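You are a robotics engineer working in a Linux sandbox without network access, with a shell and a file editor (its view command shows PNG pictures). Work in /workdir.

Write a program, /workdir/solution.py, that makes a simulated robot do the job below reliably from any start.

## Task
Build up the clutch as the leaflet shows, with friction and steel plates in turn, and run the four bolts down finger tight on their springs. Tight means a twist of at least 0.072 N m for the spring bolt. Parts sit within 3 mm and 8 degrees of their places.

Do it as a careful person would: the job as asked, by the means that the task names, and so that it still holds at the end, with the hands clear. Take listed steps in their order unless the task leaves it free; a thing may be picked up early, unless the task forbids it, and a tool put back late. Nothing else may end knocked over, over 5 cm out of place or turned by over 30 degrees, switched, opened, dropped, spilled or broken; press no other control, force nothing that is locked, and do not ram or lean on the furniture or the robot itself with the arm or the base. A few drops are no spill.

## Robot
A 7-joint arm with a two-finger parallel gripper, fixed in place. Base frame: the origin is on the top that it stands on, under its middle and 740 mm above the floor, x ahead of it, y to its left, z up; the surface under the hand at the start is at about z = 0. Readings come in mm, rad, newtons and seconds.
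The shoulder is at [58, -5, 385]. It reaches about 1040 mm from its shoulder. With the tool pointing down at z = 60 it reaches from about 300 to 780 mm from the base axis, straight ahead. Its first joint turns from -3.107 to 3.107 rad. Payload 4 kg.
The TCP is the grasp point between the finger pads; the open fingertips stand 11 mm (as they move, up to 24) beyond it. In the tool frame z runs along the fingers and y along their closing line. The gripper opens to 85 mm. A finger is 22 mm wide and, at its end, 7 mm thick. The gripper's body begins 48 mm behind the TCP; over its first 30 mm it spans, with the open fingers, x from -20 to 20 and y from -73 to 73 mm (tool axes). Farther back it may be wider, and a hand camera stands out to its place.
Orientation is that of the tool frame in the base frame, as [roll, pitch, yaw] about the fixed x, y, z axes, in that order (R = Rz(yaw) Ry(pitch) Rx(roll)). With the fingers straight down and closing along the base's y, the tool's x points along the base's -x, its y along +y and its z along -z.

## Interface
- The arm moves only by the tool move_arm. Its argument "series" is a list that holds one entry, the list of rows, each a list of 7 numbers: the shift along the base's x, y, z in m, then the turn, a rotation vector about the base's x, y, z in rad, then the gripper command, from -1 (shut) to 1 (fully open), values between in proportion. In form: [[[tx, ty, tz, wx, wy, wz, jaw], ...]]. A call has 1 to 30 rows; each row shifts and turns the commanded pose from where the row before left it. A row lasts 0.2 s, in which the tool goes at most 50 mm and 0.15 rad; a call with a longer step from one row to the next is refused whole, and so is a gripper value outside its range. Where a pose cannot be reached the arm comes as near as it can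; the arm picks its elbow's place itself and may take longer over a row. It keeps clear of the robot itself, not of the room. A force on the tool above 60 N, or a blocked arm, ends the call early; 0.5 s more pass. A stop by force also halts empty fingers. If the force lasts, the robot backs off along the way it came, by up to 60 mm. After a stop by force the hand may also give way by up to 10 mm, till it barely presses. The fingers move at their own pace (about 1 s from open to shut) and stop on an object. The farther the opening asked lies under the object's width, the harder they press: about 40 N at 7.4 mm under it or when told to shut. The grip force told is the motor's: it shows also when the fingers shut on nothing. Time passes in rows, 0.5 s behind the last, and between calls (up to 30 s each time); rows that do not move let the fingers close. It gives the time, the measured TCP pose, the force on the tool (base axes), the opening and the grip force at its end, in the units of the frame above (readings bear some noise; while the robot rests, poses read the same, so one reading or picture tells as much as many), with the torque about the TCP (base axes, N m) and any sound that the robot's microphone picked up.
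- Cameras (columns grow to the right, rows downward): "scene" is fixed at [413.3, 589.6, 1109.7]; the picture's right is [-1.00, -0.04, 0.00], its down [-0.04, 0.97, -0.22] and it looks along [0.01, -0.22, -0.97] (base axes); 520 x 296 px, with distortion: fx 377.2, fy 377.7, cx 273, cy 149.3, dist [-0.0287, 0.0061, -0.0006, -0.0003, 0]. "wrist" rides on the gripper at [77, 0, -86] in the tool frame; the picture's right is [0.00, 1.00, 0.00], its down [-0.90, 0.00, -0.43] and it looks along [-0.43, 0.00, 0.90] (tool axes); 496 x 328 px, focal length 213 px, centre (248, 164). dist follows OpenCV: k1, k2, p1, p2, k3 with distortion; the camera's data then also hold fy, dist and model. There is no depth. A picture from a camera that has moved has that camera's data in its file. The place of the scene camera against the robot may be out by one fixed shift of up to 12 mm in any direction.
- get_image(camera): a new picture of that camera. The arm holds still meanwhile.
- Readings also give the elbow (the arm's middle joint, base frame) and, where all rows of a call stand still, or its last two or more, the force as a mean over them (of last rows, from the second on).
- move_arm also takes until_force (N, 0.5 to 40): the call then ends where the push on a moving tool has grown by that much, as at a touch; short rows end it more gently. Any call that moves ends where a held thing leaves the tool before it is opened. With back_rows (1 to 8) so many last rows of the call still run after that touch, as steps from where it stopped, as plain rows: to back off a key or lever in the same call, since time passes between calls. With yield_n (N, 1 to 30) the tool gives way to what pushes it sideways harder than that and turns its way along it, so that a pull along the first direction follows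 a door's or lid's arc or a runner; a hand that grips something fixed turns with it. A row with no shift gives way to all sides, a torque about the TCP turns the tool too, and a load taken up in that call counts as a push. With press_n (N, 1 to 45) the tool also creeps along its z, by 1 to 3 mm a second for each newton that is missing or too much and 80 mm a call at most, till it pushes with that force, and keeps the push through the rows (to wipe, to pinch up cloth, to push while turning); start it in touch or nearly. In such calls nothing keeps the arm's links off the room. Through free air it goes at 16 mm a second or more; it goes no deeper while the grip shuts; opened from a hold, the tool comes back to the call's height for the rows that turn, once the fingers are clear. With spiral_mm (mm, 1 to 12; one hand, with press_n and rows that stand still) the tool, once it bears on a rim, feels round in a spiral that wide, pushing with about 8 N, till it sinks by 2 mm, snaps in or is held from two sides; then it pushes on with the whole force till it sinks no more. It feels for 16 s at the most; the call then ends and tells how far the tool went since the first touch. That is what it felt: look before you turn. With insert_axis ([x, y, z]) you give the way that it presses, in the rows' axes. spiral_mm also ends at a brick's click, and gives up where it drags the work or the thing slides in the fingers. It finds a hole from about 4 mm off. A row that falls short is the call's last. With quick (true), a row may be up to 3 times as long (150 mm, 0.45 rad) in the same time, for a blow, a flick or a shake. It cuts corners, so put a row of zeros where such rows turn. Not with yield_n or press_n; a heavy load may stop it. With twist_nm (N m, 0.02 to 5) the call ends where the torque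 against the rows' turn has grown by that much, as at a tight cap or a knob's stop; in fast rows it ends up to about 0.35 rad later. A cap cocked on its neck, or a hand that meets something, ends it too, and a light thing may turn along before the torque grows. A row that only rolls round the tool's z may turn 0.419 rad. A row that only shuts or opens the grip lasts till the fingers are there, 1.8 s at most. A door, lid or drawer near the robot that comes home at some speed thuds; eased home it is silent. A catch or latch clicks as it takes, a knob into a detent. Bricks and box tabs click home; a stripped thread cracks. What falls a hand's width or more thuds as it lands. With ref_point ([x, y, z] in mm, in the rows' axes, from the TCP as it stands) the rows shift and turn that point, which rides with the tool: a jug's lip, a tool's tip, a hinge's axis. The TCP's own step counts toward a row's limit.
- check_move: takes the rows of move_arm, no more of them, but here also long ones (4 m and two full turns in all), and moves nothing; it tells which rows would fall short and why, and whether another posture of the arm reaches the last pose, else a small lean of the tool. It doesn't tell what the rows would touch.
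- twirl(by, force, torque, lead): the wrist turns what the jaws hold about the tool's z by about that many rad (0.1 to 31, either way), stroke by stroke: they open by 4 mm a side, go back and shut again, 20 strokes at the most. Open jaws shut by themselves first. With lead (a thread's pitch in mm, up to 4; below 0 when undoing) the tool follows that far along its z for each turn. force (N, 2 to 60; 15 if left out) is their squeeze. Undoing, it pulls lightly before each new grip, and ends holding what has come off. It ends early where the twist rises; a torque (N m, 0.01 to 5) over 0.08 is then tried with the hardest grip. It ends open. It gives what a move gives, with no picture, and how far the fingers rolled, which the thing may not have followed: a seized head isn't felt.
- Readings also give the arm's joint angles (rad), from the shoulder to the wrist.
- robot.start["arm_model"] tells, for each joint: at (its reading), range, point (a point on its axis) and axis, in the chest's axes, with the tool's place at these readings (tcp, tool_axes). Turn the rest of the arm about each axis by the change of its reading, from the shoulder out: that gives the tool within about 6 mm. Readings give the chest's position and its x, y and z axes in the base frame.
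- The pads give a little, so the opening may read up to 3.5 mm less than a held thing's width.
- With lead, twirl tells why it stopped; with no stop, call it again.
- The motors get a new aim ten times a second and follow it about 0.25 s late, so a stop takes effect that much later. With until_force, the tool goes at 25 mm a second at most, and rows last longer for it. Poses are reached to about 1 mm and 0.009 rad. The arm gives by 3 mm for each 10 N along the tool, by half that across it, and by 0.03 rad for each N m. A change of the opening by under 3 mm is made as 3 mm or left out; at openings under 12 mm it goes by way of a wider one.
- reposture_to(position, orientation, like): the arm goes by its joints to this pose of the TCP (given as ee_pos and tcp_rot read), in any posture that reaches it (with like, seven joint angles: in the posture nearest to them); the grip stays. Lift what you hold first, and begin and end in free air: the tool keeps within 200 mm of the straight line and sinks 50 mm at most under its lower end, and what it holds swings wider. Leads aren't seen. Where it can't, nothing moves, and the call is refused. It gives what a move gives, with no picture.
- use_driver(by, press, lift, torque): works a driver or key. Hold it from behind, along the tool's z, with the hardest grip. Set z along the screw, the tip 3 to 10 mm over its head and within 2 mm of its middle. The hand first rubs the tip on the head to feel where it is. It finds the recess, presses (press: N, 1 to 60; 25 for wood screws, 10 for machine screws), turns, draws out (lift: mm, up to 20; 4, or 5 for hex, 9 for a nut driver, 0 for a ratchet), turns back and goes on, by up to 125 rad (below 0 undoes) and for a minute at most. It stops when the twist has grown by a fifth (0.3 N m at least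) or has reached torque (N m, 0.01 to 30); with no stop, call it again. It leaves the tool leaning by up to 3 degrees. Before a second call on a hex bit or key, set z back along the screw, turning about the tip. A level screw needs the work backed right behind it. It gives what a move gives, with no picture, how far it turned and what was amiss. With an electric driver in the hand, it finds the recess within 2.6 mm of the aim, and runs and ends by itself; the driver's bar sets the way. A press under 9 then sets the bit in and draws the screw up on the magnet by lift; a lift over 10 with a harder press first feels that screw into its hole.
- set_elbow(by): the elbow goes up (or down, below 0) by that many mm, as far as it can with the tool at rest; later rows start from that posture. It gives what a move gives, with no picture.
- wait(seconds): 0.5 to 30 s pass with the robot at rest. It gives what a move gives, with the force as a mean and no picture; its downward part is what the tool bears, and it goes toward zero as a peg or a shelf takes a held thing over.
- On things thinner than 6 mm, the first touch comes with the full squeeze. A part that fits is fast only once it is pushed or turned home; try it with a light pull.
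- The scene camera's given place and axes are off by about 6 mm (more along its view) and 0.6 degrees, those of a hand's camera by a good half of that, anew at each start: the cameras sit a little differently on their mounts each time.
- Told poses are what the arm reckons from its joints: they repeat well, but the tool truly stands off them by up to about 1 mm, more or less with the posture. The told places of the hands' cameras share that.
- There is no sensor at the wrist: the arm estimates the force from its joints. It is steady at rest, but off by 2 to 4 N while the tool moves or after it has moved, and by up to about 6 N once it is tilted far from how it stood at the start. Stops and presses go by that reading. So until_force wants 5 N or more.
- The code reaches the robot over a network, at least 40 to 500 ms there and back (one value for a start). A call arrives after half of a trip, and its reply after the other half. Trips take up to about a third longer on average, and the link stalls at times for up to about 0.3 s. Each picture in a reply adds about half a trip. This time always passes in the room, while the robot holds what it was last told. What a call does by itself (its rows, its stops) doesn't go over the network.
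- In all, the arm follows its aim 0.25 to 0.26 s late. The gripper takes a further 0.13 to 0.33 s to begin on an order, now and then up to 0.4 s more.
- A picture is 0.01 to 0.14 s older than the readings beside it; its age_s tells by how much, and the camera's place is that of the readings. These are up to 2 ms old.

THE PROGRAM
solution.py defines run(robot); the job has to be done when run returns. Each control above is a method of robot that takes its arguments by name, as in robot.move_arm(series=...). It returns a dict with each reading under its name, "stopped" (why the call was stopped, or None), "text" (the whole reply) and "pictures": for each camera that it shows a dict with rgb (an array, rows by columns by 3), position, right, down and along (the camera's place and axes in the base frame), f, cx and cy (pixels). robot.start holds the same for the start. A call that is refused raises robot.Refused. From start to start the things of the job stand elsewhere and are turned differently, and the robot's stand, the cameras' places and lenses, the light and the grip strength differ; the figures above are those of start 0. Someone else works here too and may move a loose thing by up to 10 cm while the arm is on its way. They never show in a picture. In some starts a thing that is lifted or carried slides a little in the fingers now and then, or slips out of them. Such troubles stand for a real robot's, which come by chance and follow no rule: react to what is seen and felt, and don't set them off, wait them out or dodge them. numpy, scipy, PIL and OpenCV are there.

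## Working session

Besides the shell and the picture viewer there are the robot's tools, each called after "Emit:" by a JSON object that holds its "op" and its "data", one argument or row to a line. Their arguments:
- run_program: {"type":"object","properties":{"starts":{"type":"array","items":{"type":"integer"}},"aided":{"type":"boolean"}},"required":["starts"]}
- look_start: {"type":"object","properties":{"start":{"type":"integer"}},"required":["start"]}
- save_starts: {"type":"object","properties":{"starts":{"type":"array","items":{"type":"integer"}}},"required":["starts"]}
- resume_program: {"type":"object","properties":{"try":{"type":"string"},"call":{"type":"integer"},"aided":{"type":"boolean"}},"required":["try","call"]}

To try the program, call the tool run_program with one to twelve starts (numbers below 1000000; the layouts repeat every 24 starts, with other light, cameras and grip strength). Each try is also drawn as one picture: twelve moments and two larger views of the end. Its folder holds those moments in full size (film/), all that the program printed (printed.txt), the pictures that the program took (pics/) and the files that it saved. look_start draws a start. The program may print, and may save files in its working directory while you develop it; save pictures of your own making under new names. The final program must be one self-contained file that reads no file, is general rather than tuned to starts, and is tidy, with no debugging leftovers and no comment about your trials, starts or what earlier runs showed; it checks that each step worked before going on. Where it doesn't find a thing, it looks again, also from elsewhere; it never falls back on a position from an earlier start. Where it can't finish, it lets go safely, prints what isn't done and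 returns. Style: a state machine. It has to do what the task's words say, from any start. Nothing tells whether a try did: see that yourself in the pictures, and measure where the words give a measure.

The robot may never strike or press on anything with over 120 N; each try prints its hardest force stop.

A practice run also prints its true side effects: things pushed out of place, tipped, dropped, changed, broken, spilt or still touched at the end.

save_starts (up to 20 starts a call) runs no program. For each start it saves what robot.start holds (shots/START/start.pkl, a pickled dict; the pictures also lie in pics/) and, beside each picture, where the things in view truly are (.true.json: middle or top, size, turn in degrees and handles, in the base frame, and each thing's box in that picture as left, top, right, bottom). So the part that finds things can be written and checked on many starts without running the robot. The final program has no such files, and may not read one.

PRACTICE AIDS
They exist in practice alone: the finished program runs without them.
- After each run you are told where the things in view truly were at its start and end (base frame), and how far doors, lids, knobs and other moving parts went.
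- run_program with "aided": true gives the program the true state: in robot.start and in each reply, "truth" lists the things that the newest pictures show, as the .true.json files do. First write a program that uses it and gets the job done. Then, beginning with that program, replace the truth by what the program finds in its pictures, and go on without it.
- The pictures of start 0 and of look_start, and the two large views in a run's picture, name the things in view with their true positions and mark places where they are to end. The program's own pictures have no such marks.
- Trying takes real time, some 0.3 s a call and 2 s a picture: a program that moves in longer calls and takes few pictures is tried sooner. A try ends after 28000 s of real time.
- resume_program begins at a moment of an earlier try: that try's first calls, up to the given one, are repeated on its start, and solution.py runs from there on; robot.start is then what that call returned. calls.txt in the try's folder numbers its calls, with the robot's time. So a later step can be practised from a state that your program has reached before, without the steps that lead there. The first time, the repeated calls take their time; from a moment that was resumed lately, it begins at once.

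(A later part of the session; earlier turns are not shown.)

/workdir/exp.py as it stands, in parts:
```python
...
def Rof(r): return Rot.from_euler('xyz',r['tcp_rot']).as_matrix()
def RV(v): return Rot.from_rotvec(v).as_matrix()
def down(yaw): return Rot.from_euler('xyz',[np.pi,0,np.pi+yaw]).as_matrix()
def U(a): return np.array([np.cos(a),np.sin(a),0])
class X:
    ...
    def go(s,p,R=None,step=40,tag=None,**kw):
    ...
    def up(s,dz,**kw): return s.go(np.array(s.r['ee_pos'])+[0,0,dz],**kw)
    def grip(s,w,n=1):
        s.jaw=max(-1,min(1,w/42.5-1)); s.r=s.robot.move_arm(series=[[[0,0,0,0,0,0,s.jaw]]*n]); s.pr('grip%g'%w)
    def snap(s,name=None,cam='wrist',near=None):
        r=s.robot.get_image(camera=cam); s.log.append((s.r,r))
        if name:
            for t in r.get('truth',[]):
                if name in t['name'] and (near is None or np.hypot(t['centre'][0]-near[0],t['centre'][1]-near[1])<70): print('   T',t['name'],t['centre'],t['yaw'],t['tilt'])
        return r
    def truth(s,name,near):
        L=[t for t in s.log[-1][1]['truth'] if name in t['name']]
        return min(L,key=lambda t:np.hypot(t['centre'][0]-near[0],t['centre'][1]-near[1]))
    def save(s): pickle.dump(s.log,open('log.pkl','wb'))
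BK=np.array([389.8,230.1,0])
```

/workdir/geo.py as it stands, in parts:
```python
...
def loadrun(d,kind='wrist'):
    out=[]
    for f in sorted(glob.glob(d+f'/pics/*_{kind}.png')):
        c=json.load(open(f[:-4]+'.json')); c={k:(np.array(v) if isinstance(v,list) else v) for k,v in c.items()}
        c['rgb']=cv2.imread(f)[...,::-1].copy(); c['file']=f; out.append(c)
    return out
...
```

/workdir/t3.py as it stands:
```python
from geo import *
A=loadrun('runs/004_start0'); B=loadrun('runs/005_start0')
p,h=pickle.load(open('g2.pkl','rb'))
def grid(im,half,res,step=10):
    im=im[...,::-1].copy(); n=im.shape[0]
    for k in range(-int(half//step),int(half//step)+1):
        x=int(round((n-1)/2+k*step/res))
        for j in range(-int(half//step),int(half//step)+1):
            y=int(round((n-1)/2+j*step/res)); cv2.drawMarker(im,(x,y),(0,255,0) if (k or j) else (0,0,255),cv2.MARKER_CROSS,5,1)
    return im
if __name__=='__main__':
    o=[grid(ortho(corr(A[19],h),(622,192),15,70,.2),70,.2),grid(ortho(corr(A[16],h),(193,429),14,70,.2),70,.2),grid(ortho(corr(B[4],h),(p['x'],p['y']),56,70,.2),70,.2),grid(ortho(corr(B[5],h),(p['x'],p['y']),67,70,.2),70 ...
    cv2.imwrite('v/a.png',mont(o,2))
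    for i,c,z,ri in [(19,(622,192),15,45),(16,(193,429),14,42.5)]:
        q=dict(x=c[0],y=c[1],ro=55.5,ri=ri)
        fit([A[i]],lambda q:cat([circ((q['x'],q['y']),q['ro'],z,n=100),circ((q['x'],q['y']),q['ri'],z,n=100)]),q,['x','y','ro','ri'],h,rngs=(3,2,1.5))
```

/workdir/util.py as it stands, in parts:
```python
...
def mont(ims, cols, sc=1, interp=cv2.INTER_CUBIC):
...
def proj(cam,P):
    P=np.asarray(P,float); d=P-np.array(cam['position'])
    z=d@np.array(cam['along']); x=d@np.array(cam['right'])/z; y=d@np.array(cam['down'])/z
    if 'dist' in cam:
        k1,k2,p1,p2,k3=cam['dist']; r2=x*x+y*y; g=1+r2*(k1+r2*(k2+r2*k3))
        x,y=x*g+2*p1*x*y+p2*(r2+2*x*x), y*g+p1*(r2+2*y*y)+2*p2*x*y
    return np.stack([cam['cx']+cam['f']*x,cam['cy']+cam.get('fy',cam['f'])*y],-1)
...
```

View /workdir/v/a.png

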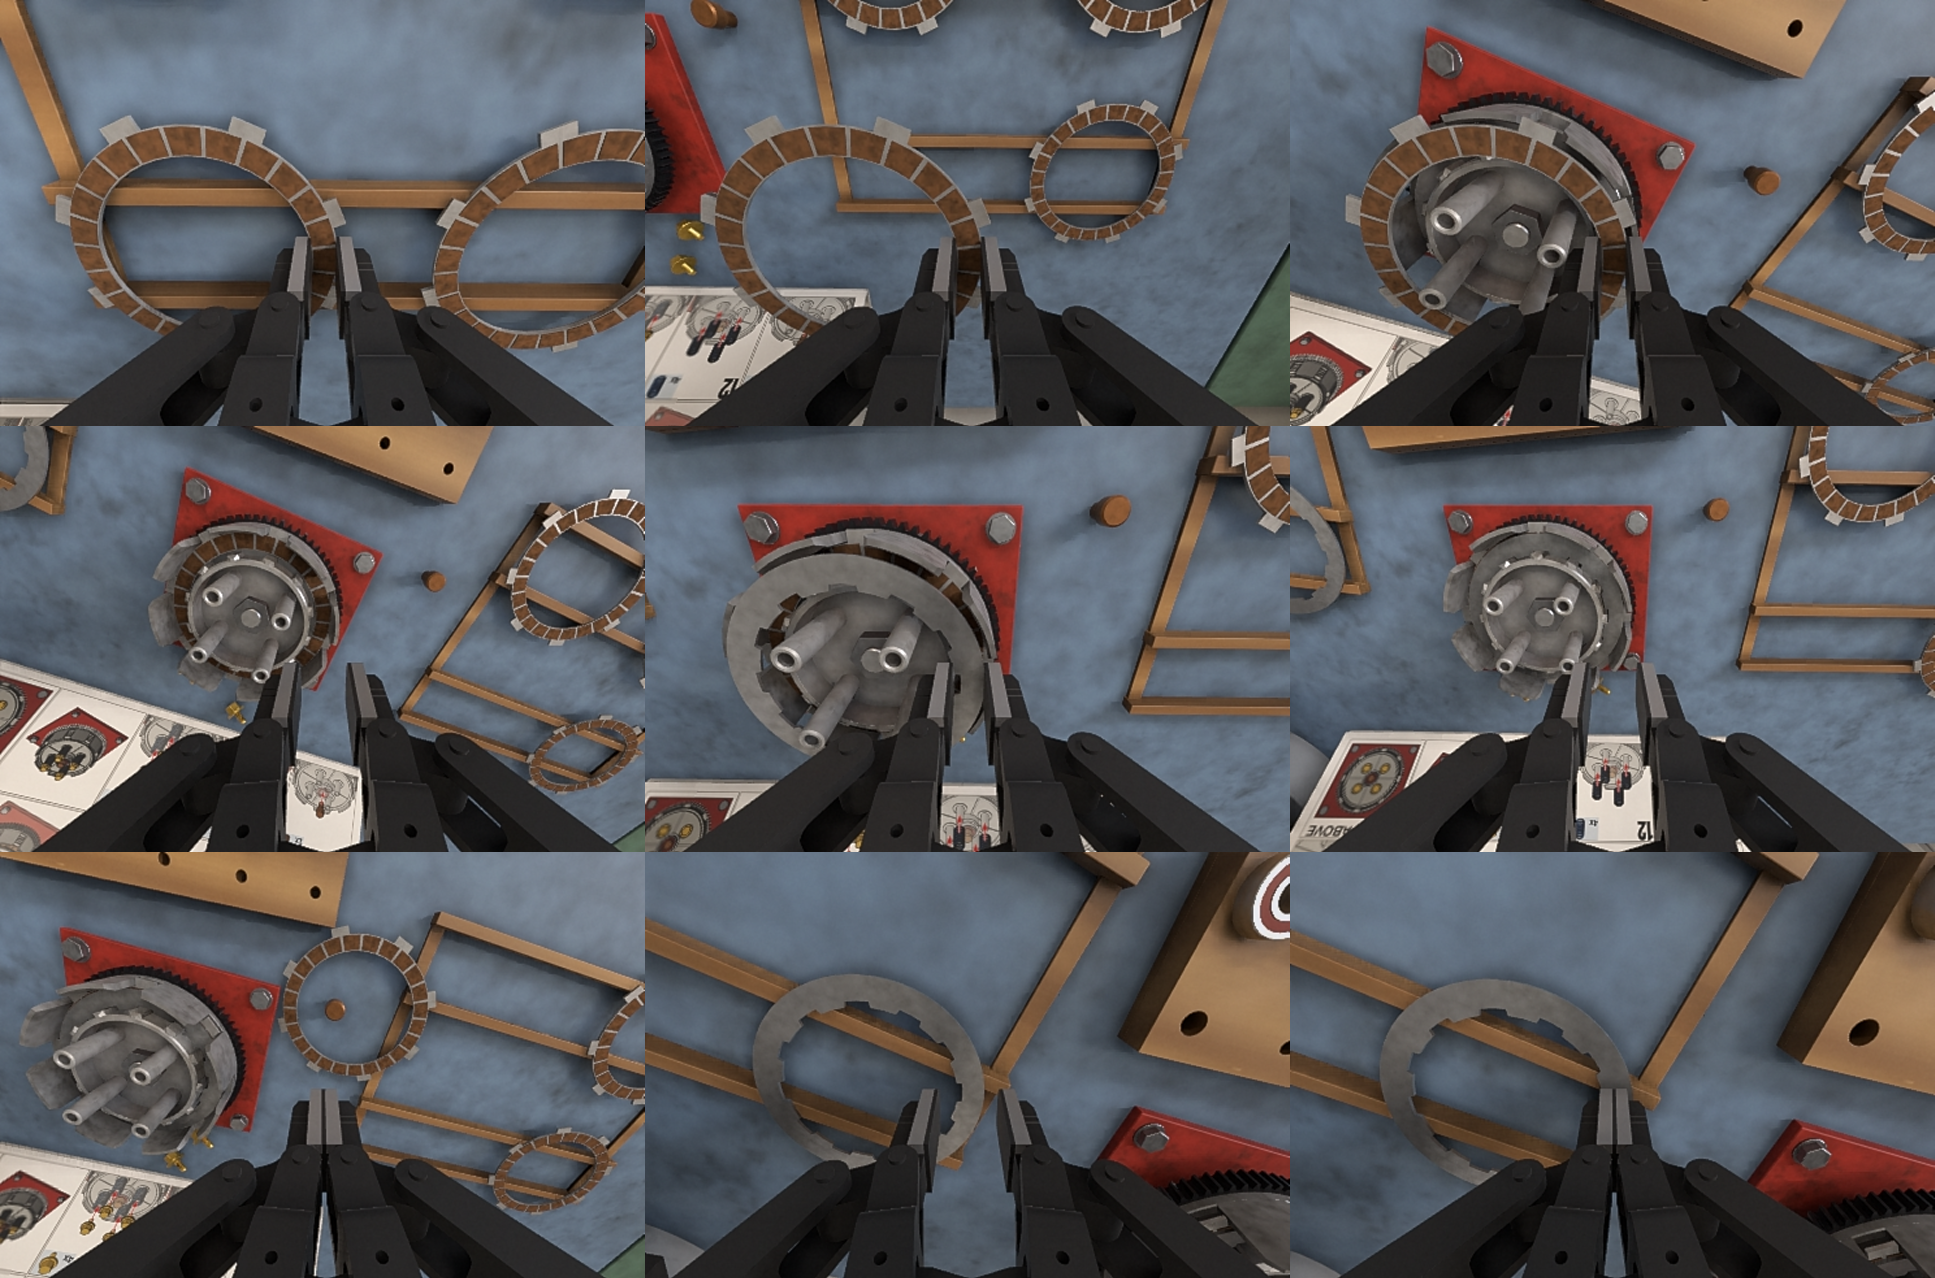

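```bash
cd /workdir; cat > e2.py <<'E'
def inhand(x,name):
    x.snap(); t=x.truth(name,x.r['ee_pos']); print('   rel',np.round(Rof(x.r).T@(np.array(t['centre'])-x.r['ee_pos']),1),t['tilt'],t['yaw'],x.r['time'])
def ring(x,name,c,ang,pang,rw,dz=6.0,op=16.5,tilt=0,side=-1,zr=93,wander=False):
    c=np.array([c[0],c[1],0.]); R0=down(ang+side*np.pi/2); T=RV(U(ang)*tilt); R=T@R0
    low=24*np.cos(tilt)+ (9*abs(np.sin(tilt)))
    off=-(R@np.array([0,0,24.]))*[1,1,0]
    off=off+(R[:,0]*9*np.sign(R[2,0]))*[1,1,0]*(tilt!=0)
    g=c+U(ang)*rw+off
    x.go(g+[0,0,150],R); x.grip(22)
    x.go(g+[0,0,55],R)
    x.go(g+[0,0,12+low-dz],R,tag='at')
    x.grip(0); inhand(x,name)
    x.up(110); inhand(x,name)
    if wander:
        p0=np.array(x.r['ee_pos'])
        for k in range(3):
            x.go(p0+[-150,200,0]); inhand(x,name); x.go(p0); inhand(x,name)
    Q=RV([0,0,pang-ang]); R=Q@R; p=BK+Q@(g-c)
    x.go(p+[0,0,140],R); inhand(x,name)
    x.go(p+[0,0,zr-24+low],R,tag='over')
    x.grip(op)
    x.up(60); x.snap(name,near=BK)
def run(robot):
    x=X(robot); D=np.radians
    x.go([500,250,200],down(-1.5))
    ring(x,'friction',(622,192),D(-0.5),D(22.5),50,wander=True,op=15.5)
    ring(x,'steel',(193,429),D(-11),D(-15),48,op=18.5)
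    ring(x,'friction',(624,348),D(-0.5),D(22.5),50,op=15.5)
    ring(x,'steel',(173,274),D(-12),D(0),48,op=18.5)
    ring(x,'friction',(778,190),D(89.5),D(112.5),50,tilt=-.35,side=1,op=15.5)
    # pressure plate aside
    x.go([100,420,200],down(-1.5)); x.grip(50)
    x.go([18,440,120],down(-1.5)); x.snap('pressure')
    x.go([18,405,90],down(-1.5)); x.snap()
    x.go([18,405,90],down(0)); x.snap()
    x.go([18,405,90],down(-3)); x.snap()
    x.save(); print('\n'*40+' '*3000)
E
cat exp.py e2.py > solution.py
```

```text
(no output)
```

Emit:
{"op": "run_program", "data": {
  "starts": [0],
  "aided": true
}}

```text
start 0: the program ran to its end; ended at 105 s after 93 calls; force stops 0; side effects: none; picture: runs/007_start0/film.png
truly, at the start (base frame, mm): friction plate middle [780.0, 346.0, 14.0], turned -158.0 degrees; steel plate middle [193.0, 429.0, 13.0], turned -176.0 degrees; friction plate middle [624.0, 348.0, 14.0], turned -158.0 degrees; steel plate middle [46.0, 447.0, 18.0], turned -155.0 degrees; friction plate middle [778.0, 190.0, 14.0], turned -158.0 degrees; steel plate middle [173.0, 274.0, 13.0], turned -132.0 degrees; friction plate middle [622.0, 192.0, 14.0], turned -158.0 degrees; clutch pressure plate middle [18.0, 405.0, 21.0], turned 125.0 degrees; release bearing middle [292.0, 399.0, 24.0], turned -175.0 degrees; lifter pin middle [512.0, 299.0, 12.0], turned -117.0 degrees; clutch spring middle [475.0, 414.0, 34.0], turned -175.0 degrees; clutch spring middle [429.0, 410.0, 34.0], turned -175.0 degrees; clutch spring middle [383.0, 406.0, 34.0], turned -175.0 degrees; clutch spring middle [338.0, 402.0, 34.0], turned -175.0 degrees; spring bolt middle [581.0, 543.0, 10.0], turned -14.0 degrees; spring bolt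 middle [402.0, 103.0, 10.0], turned -148.0 degrees
truly, at the end (base frame, mm): friction plate middle [780.0, 346.0, 14.0], turned -158.0 degrees; steel plate middle [388.0, 231.0, 70.0], turned -180.0 degrees; friction plate middle [393.0, 231.0, 73.0], turned -135.0 degrees; steel plate middle [46.0, 447.0, 18.0], turned -155.0 degrees; friction plate middle [398.0, 234.0, 77.0], turned -131.0 degrees; steel plate middle [392.0, 234.0, 75.0], turned -119.0 degrees; friction plate middle [389.0, 230.0, 68.0], turned -141.0 degrees; clutch pressure plate middle [18.0, 405.0, 21.0], turned 125.0 degrees; release bearing middle [292.0, 399.0, 24.0], turned -175.0 degrees; lifter pin middle [512.0, 299.0, 12.0], turned -117.0 degrees; clutch spring middle [475.0, 414.0, 34.0], turned -175.0 degrees; clutch spring middle [429.0, 410.0, 34.0], turned -175.0 degrees; clutch spring middle [383.0, 406.0, 34.0], turned -175.0 degrees; clutch spring middle [338.0, 402.0, 34.0], turned -175.0 degrees; spring bolt middle [581.0, 543.0, 10.0], turned -14.0 degrees; spring bolt middle [402.0, 103.0, 10.0], turned -148.0 degrees
```

```bash
cd /workdir; d=$(ls -d runs/* | tail -1); grep -v '^ *$' $d/printed.txt | sed "s/{'mean force.*//" | cut -c1-170
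```

```text
grip22 6.5 [671.4, 191.3, 149.6] [-3.136, -0.005, 1.564] w 22.4 0.1 F [0.7, 0.9, 1.6]  
at err[-0.2 -0.6 -0.3] 8.7 [671.8, 191.0, 29.7] [-3.139, 0.005, 1.564] w 22.4 0.0 F [-0.3, 0.2, -1.0]  
grip0 10.5 [671.7, 191.0, 29.6] [-3.139, 0.005, 1.564] w 11.2 39.9 F [-0.2, 0.1, -0.4]  
   rel [  0.7 -50.7  15.7] 0 -158.0 10.5
   rel [  0.4 -50.2  16.5] 0 -158.0 12.0
   rel [  1.1 -51.   16.4] 0 -158.0 14.1
   rel [  0.7 -50.6  15.2] 0 -158.0 16.2
   rel [  0.7 -51.5  16. ] 0 -158.0 18.4
   rel [  0.4 -50.4  16.1] 0 -158.0 20.7
   rel [  0.6 -50.7  15.7] 0 -158.0 22.9
   rel [  0.9 -50.9  20. ] 1 -163.0 25.2
   rel [  1.  -50.9  13.9] 3 -141.0 27.4
over err[ 0.4 -0.1 -0.4] 28.5 [436.4, 249.1, 92.6] [-3.138, 0.0, 1.965] w 11.2 39.8 F [0.5, -1.5, 0.9]  
grip15.5 29.7 [436.9, 249.0, 92.8] [-3.14, 0.0, 1.965] w 15.1 0.1 F [2.1, -1.4, 1.3]  
   T friction plate [389.0, 230.0, 68.0] -141.0 0
grip22 34.1 [240.2, 420.3, 149.6] [-3.14, 0.0, 1.382] w 22.4 0.0 F [0.2, -1.1, 0.4]  
at err[-0.  -0.   0.4] 36.2 [240.1, 419.8, 30.4] [-3.139, 0.002, 1.373] w 22.4 0.0 F [0.9, 0.0, 1.2]  
grip0 37.6 [239.9, 419.6, 30.1] [-3.139, 0.004, 1.373] w 13.2 40.2 F [1.0, 0.2, 1.2]  
   rel [ -0.1 -48.8  17.2] 0 -176.0 37.6
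   rel [ -1.  -48.8  17.5] 0 -176.0 39.1
   rel [ -0.5 -49.1  16.9] 0 -180.0 41.5
over err[0.  0.5 0.7] 42.6 [436.2, 218.2, 93.7] [-3.141, 0.0, 1.307] w 13.2 39.6 F [0.8, -0.7, 1.1]  
grip18.5 44.1 [436.2, 218.1, 93.7] [-3.14, 0.0, 1.307] w 18.8 0.1 F [0.6, -0.7, 1.1]  
   T steel plate [388.0, 231.0, 70.0] -180.0 0
grip22 48.8 [673.8, 347.3, 149.7] [3.14, 0.004, 1.559] w 21.6 0.0 F [1.0, -0.6, 0.6]  
at err[0.2 0.1 1.5] 50.8 [674.2, 347.7, 31.5] [3.138, 0.002, 1.557] w 21.6 0.0 F [-0.6, -0.8, 1.3]  
grip0 52.6 [673.4, 347.1, 29.8] [-3.142, 0.004, 1.557] w 11.2 39.8 F [-0.3, -1.0, 0.9]  
   rel [  0.3 -50.4  15.8] 0 -159.0 52.6
   rel [  1.  -50.2  16.1] 0 -159.0 53.9
   rel [  0.7 -50.4  15.3] 0 -135.0 56.2
over err[0.3 0.7 1.9] 57.3 [436.3, 249.9, 94.9] [-3.138, 0.0, 1.965] w 11.2 39.5 F [-0.6, -1.4, 8.1]  
grip15.5 59.1 [437.0, 249.6, 95.1] [-3.14, 0.0, 1.965] w 14.8 0.1 F [2.2, -0.9, 2.2]  
OFF err[-0.5  0.3 -2.8] 60.1 [436.5, 249.9, 152.3] [-3.14, 0.0, 1.965] w 15.1 0.0 F [-1.3, -0.7, 0.5]  
   T friction plate [389.0, 231.0, 73.0] -136.0 0
   T friction plate [389.0, 230.0, 68.0] -141.0 0
grip22 63.2 [219.8, 263.9, 150.7] [3.141, -0.002, 1.366] w 22.1 0.1 F [1.8, 0.1, 0.5]  
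at err[-0.5 -0.   0.3] 65.2 [219.5, 264.0, 30.3] [-3.14, 0.002, 1.365] w 22.1 0.0 F [0.6, 0.4, 2.2]  
grip0 66.6 [219.9, 263.7, 29.9] [-3.14, 0.002, 1.365] w 14.3 39.4 F [0.3, 0.1, 1.7]  
   rel [ -0.4 -47.8  17. ] 0 -132.0 66.6
   rel [  0.1 -47.8  17. ] 0 -132.0 67.9
   rel [ -0.1 -48.9  16.9] 0 -120.0 70.0
over err[0.8 1.9 4.2] 71.1 [438.6, 232.0, 97.2] [3.135, 0.002, 1.571] w 14.3 39.3 F [-1.3, -1.4, 10.0]  
grip18.5 73.1 [438.4, 232.0, 97.6] [3.135, 0.002, 1.571] w 17.9 0.0 F [-0.7, -0.4, 1.1]  
OFF err[-0.6 -1.  -4.1] 74.3 [437.8, 231.0, 153.5] [3.141, 0.002, 1.571] w 17.9 0.0 F [-0.8, 0.4, -0.3]  
   T steel plate [388.0, 231.0, 70.0] -180.0 0
   T steel plate [389.0, 232.0, 75.0] -120.0 0
grip22 78.8 [778.3, 238.9, 149.5] [-3.14, -0.354, -0.009] w 22.1 0.1 F [1.1, -0.1, 0.1]  
at err[0.5 0.2 0.1] 81.0 [779.2, 240.2, 31.7] [-3.142, -0.351, -0.009] w 22.1 0.0 F [0.7, 0.9, 2.3]  
grip0 82.4 [777.9, 239.7, 31.2] [3.14, -0.352, -0.009] w 12.3 39.6 F [0.7, -1.0, 3.0]  
   rel [ 0.2 50.6 18.5] 1 -154.0 82.4
   rel [-0.5 50.3 18.1] 1 -154.0 83.8
   rel [-22.4  49.3  63.5] 0 -136.0 86.8
over err[2.4 1.7 5.3] 87.9 [373.3, 278.1, 99.9] [-3.138, -0.358, 0.389] w 12.3 39.9 F [0.5, -0.9, 14.0]  
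grip15.5 89.5 [373.2, 277.9, 99.8] [-3.138, -0.358, 0.388] w 15.1 0.2 F [-0.8, 0.0, 1.2]  
OFF err[-2.5 -0.5 -4.8] 90.5 [370.7, 277.4, 155.0] [-3.14, -0.349, 0.391] w 15.1 0.1 F [-0.1, 1.0, 1.4]  
   T friction plate [393.0, 231.0, 73.0] -135.0 0
   T friction plate [398.0, 234.0, 77.0] -131.0 0
   T friction plate [389.0, 230.0, 68.0] -141.0 0
grip50 94.8 [99.7, 419.7, 198.5] [3.138, -0.002, 1.641] w 50.1 0.1 F [0.4, -0.3, 1.0]  
   T clutch pressure plate [18.0, 405.0, 21.0] 125.0 9
```

```bash
cd /workdir
cat > t5.py <<'E'
from geo import *
from t3 import grid
A=loadrun('runs/007_start0')[-4:]; A0=loadrun('runs/004_start0')
p,h=pickle.load(open('g2.pkl','rb'))
ims=[cv2.resize(c['rgb'][40:260,130:370,::-1],None,fx=3,fy=3,interpolation=cv2.INTER_CUBIC) for c in A]
cv2.imwrite('v/a.png',mont(ims,2))
E
python3 t5.py
```

```text
(no output)
```

View /workdir/v/a.png

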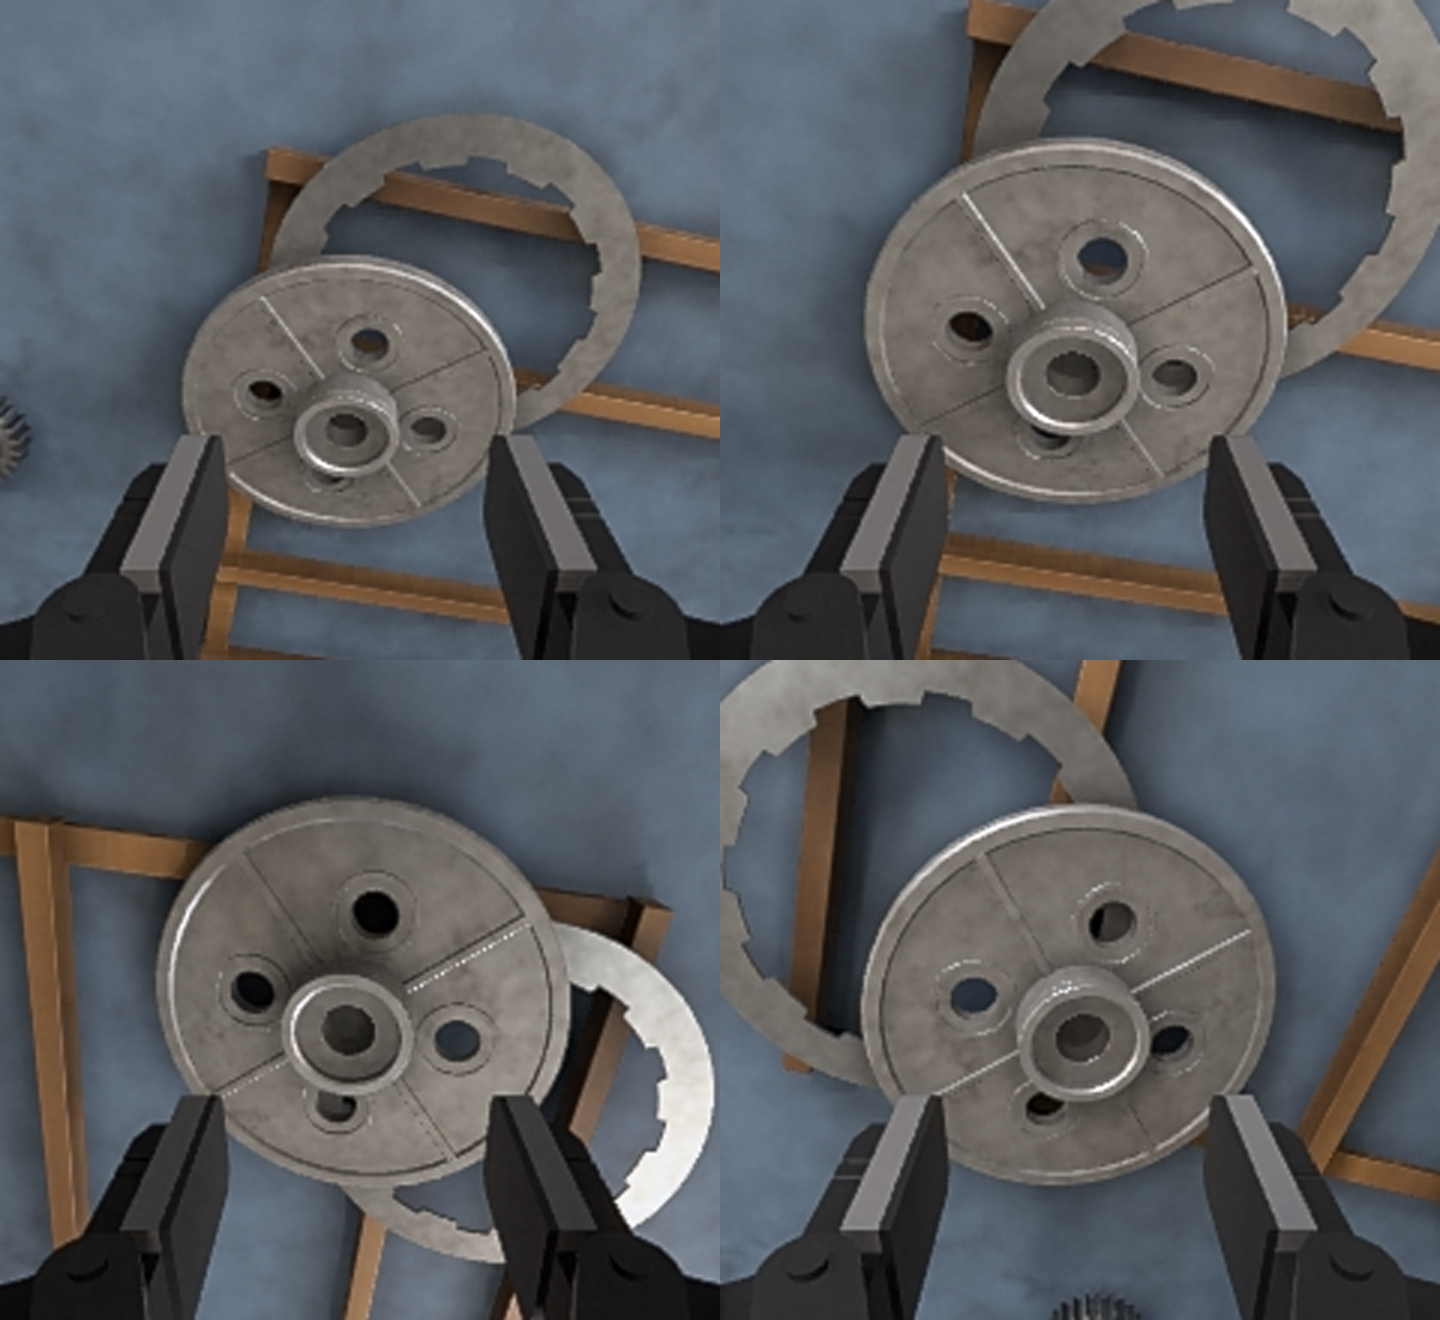

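```bash
cd /workdir; cat > e3.py <<'E'
def run(robot):
    x=X(robot); c=robot.start['pictures']['scene']; al=np.array(c['along']); P=c['position']+al*480
    az=np.arctan2(al[1],al[0]); el=np.arcsin(-al[2]); print(P,az,el)
    T=RV(-np.array(c['right'])*el*0.0)
    dn=np.array(c['down']); rt=np.array(c['right'])
    x.go([500,-100,330],down(-1.5))
    p=P+dn*130
    for xa in (al,rt):
        R=np.stack([-xa,np.cross(dn,-xa),dn],1)
        x.go(p,R,tag='pose')
        for w in (85,40,14):
            x.grip(w); x.snap(cam='scene')
    x.save(); print('\n'*40+' '*3000)
E
cat exp.py e3.py > solution.py; python3 -c "
import pickle;c=pickle.load(open('shots/2/start.pkl','rb'))['pictures']['scene'];print({k:v for k,v in c.items() if k!='rgb'}); print(c['position']+c['along']*480+c['down']*130)"
```

```text
{'position': array([1073.2,  119. ,  723.5]), 'right': array([-0.4616,  0.8871,  0.    ]), 'down': array([ 0.598 ,  0.3111, -0.7386]), 'along': array([-0.6553, -0.3409, -0.6741]), 'f': 305.8, 'cx': 273.0, 'cy': 149.3, 'fy': 306.3, 'dist': array([-0.0287,  0.0061, -0.0006, -0.0003,  0.    ]), 'model': 'radial', 'age_s': 0.017}
[836.396  -4.189 303.914]
```

Emit:
{"op": "run_program", "data": {
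  "starts": [2]
}}

```text
start 2: the program ran to its end; ended at 15 s after 15 calls; force stops 0; side effects: none; picture: runs/008_start2/film.png
truly, at the start (base frame, mm): friction plate middle [739.0, -232.0, 14.0], turned -161.0 degrees; steel plate middle [112.0, -230.0, 13.0], turned -165.0 degrees; friction plate middle [583.0, -222.0, 14.0], turned -161.0 degrees; steel plate middle [-36.0, -239.0, 13.0], turned -143.0 degrees; friction plate middle [728.0, -388.0, 14.0], turned -161.0 degrees; steel plate middle [122.0, -385.0, 13.0], turned -121.0 degrees; friction plate middle [572.0, -377.0, 14.0], turned -161.0 degrees; clutch pressure plate middle [44.0, -480.0, 9.0], turned -3.0 degrees; release bearing middle [248.0, -147.0, 24.0], turned -180.0 degrees; lifter pin middle [359.0, -48.0, 12.0], turned 50.0 degrees; clutch spring middle [432.0, -147.0, 34.0], turned 180.0 degrees; clutch spring middle [386.0, -147.0, 34.0], turned 180.0 degrees; clutch spring middle [340.0, -147.0, 34.0], turned 180.0 degrees; clutch spring middle [294.0, -147.0, 34.0], turned 180.0 degrees; spring bolt middle [450.0, -356.0, 10.0], turned 133.0 degrees; spring bolt middle [254.0, -71.0, 10.0], turned 86.0 degrees
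truly, at the end (base frame, mm): friction plate middle [739.0, -232.0, 14.0], turned -161.0 degrees; steel plate middle [112.0, -230.0, 13.0], turned -165.0 degrees; friction plate middle [583.0, -222.0, 14.0], turned -161.0 degrees; steel plate middle [-36.0, -239.0, 13.0], turned -143.0 degrees; friction plate middle [728.0, -388.0, 14.0], turned -161.0 degrees; steel plate middle [122.0, -385.0, 13.0], turned -121.0 degrees; friction plate middle [572.0, -377.0, 14.0], turned -161.0 degrees; clutch pressure plate middle [44.0, -480.0, 9.0], turned -3.0 degrees; release bearing middle [248.0, -147.0, 24.0], turned -180.0 degrees; lifter pin middle [359.0, -48.0, 12.0], turned 50.0 degrees; clutch spring middle [432.0, -147.0, 34.0], turned 180.0 degrees; clutch spring middle [386.0, -147.0, 34.0], turned 180.0 degrees; clutch spring middle [340.0, -147.0, 34.0], turned 180.0 degrees; clutch spring middle [294.0, -147.0, 34.0], turned 180.0 degrees; spring bolt middle [254.0, -71.0, 10.0], turned 86.0 degrees; spring bolt middle [551.0, -92.0, 10.0], turned 22.0 degrees
```

```bash
cd /workdir; d=$(ls -d runs/* | tail -1); grep -v '^ *$' $d/printed.txt | sed "s/{'mean force.*//" | cut -c1-170; cat > t6.py <<E
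from geo import *
L=pickle.load(open('$d/log.pkl','rb')); o=[]
for k in (0,1,2,3):
    r,b=L[k]; c=b['pictures']['scene']; R=Rot.from_euler('xyz',r['tcp_rot']).as_matrix(); ax=R[:,1] if k<3 else R[:,0]
    u,z=np.meshgrid(np.arange(-120,120,.5),np.arange(-280,50,.5))
    uv=proj(c,np.array(r['ee_pos'])+u[...,None]*ax+z[...,None]*R[:,2]).astype(np.float32)
    im=cv2.remap(c['rgb'][...,::-1],uv[...,0],uv[...,1],cv2.INTER_CUBIC); im=(255*(im/255.)**.6).astype(np.uint8)
    for a in range(-100,101,20):
        for zz in range(-280,41,20): cv2.drawMarker(im,((a+120)*2,(zz+280)*2),(0,0,255) if a==0 or zz%100==0 else (0,255,0),cv2.MARKER_CROSS,5,1)
    o.append(im)
cv2.imwrite('v/a.png',mont(o,4))
E
python3 t6.py
```

```text
[758.656 -44.632 399.932] -2.6619004027535182 0.7397455683078535
OFF err[-14.2 -31.5  -3. ] 3.7 [485.8, -131.5, 327.0] [3.142, 0.004, 1.81] w 85.1 0.0 F [0.4, -2.3, -0.3]  {'out of reach, approached as far as the arm can': 'row 10 (row
pose err[-351.  -127.8   22.7] 4.5 [485.4, -132.0, 326.6] [3.133, -0.002, 1.81] w 85.1 0.0 F [-0.1, -2.0, -0.9]  {'out of reach, approached as far as the arm can': 'row 1
grip85 5.3 [485.4, -132.0, 326.6] [3.133, 0.0, 1.81] w 85.1 0.1 F [-0.1, -2.0, -0.9]  
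grip40 7.0 [485.4, -132.0, 326.6] [3.133, 0.0, 1.808] w 40.5 0.0 F [-0.1, -2.1, -0.9]  
grip14 8.5 [485.4, -132.0, 326.6] [3.133, 0.0, 1.808] w 14.5 0.0 F [-0.1, -2.0, -0.9]  
pose err[-351.  -127.8   22.7] 9.3 [485.4, -132.0, 326.6] [3.133, 0.0, 1.808] w 14.5 0.0 F [-0.1, -2.0, -0.9]  {'out of reach, approached as far as the arm can': 'row 1 (
grip85 11.4 [485.4, -132.0, 326.5] [3.133, 0.0, 1.808] w 84.9 0.0 F [-0.1, -2.0, -0.9]  
grip40 13.3 [485.4, -132.0, 326.5] [3.133, 0.0, 1.808] w 40.0 0.0 F [-0.1, -1.9, -0.9]  
grip14 14.8 [485.4, -132.0, 326.5] [3.133, 0.0, 1.808] w 14.0 0.0 F [0.0, -1.9, -0.9]  
```

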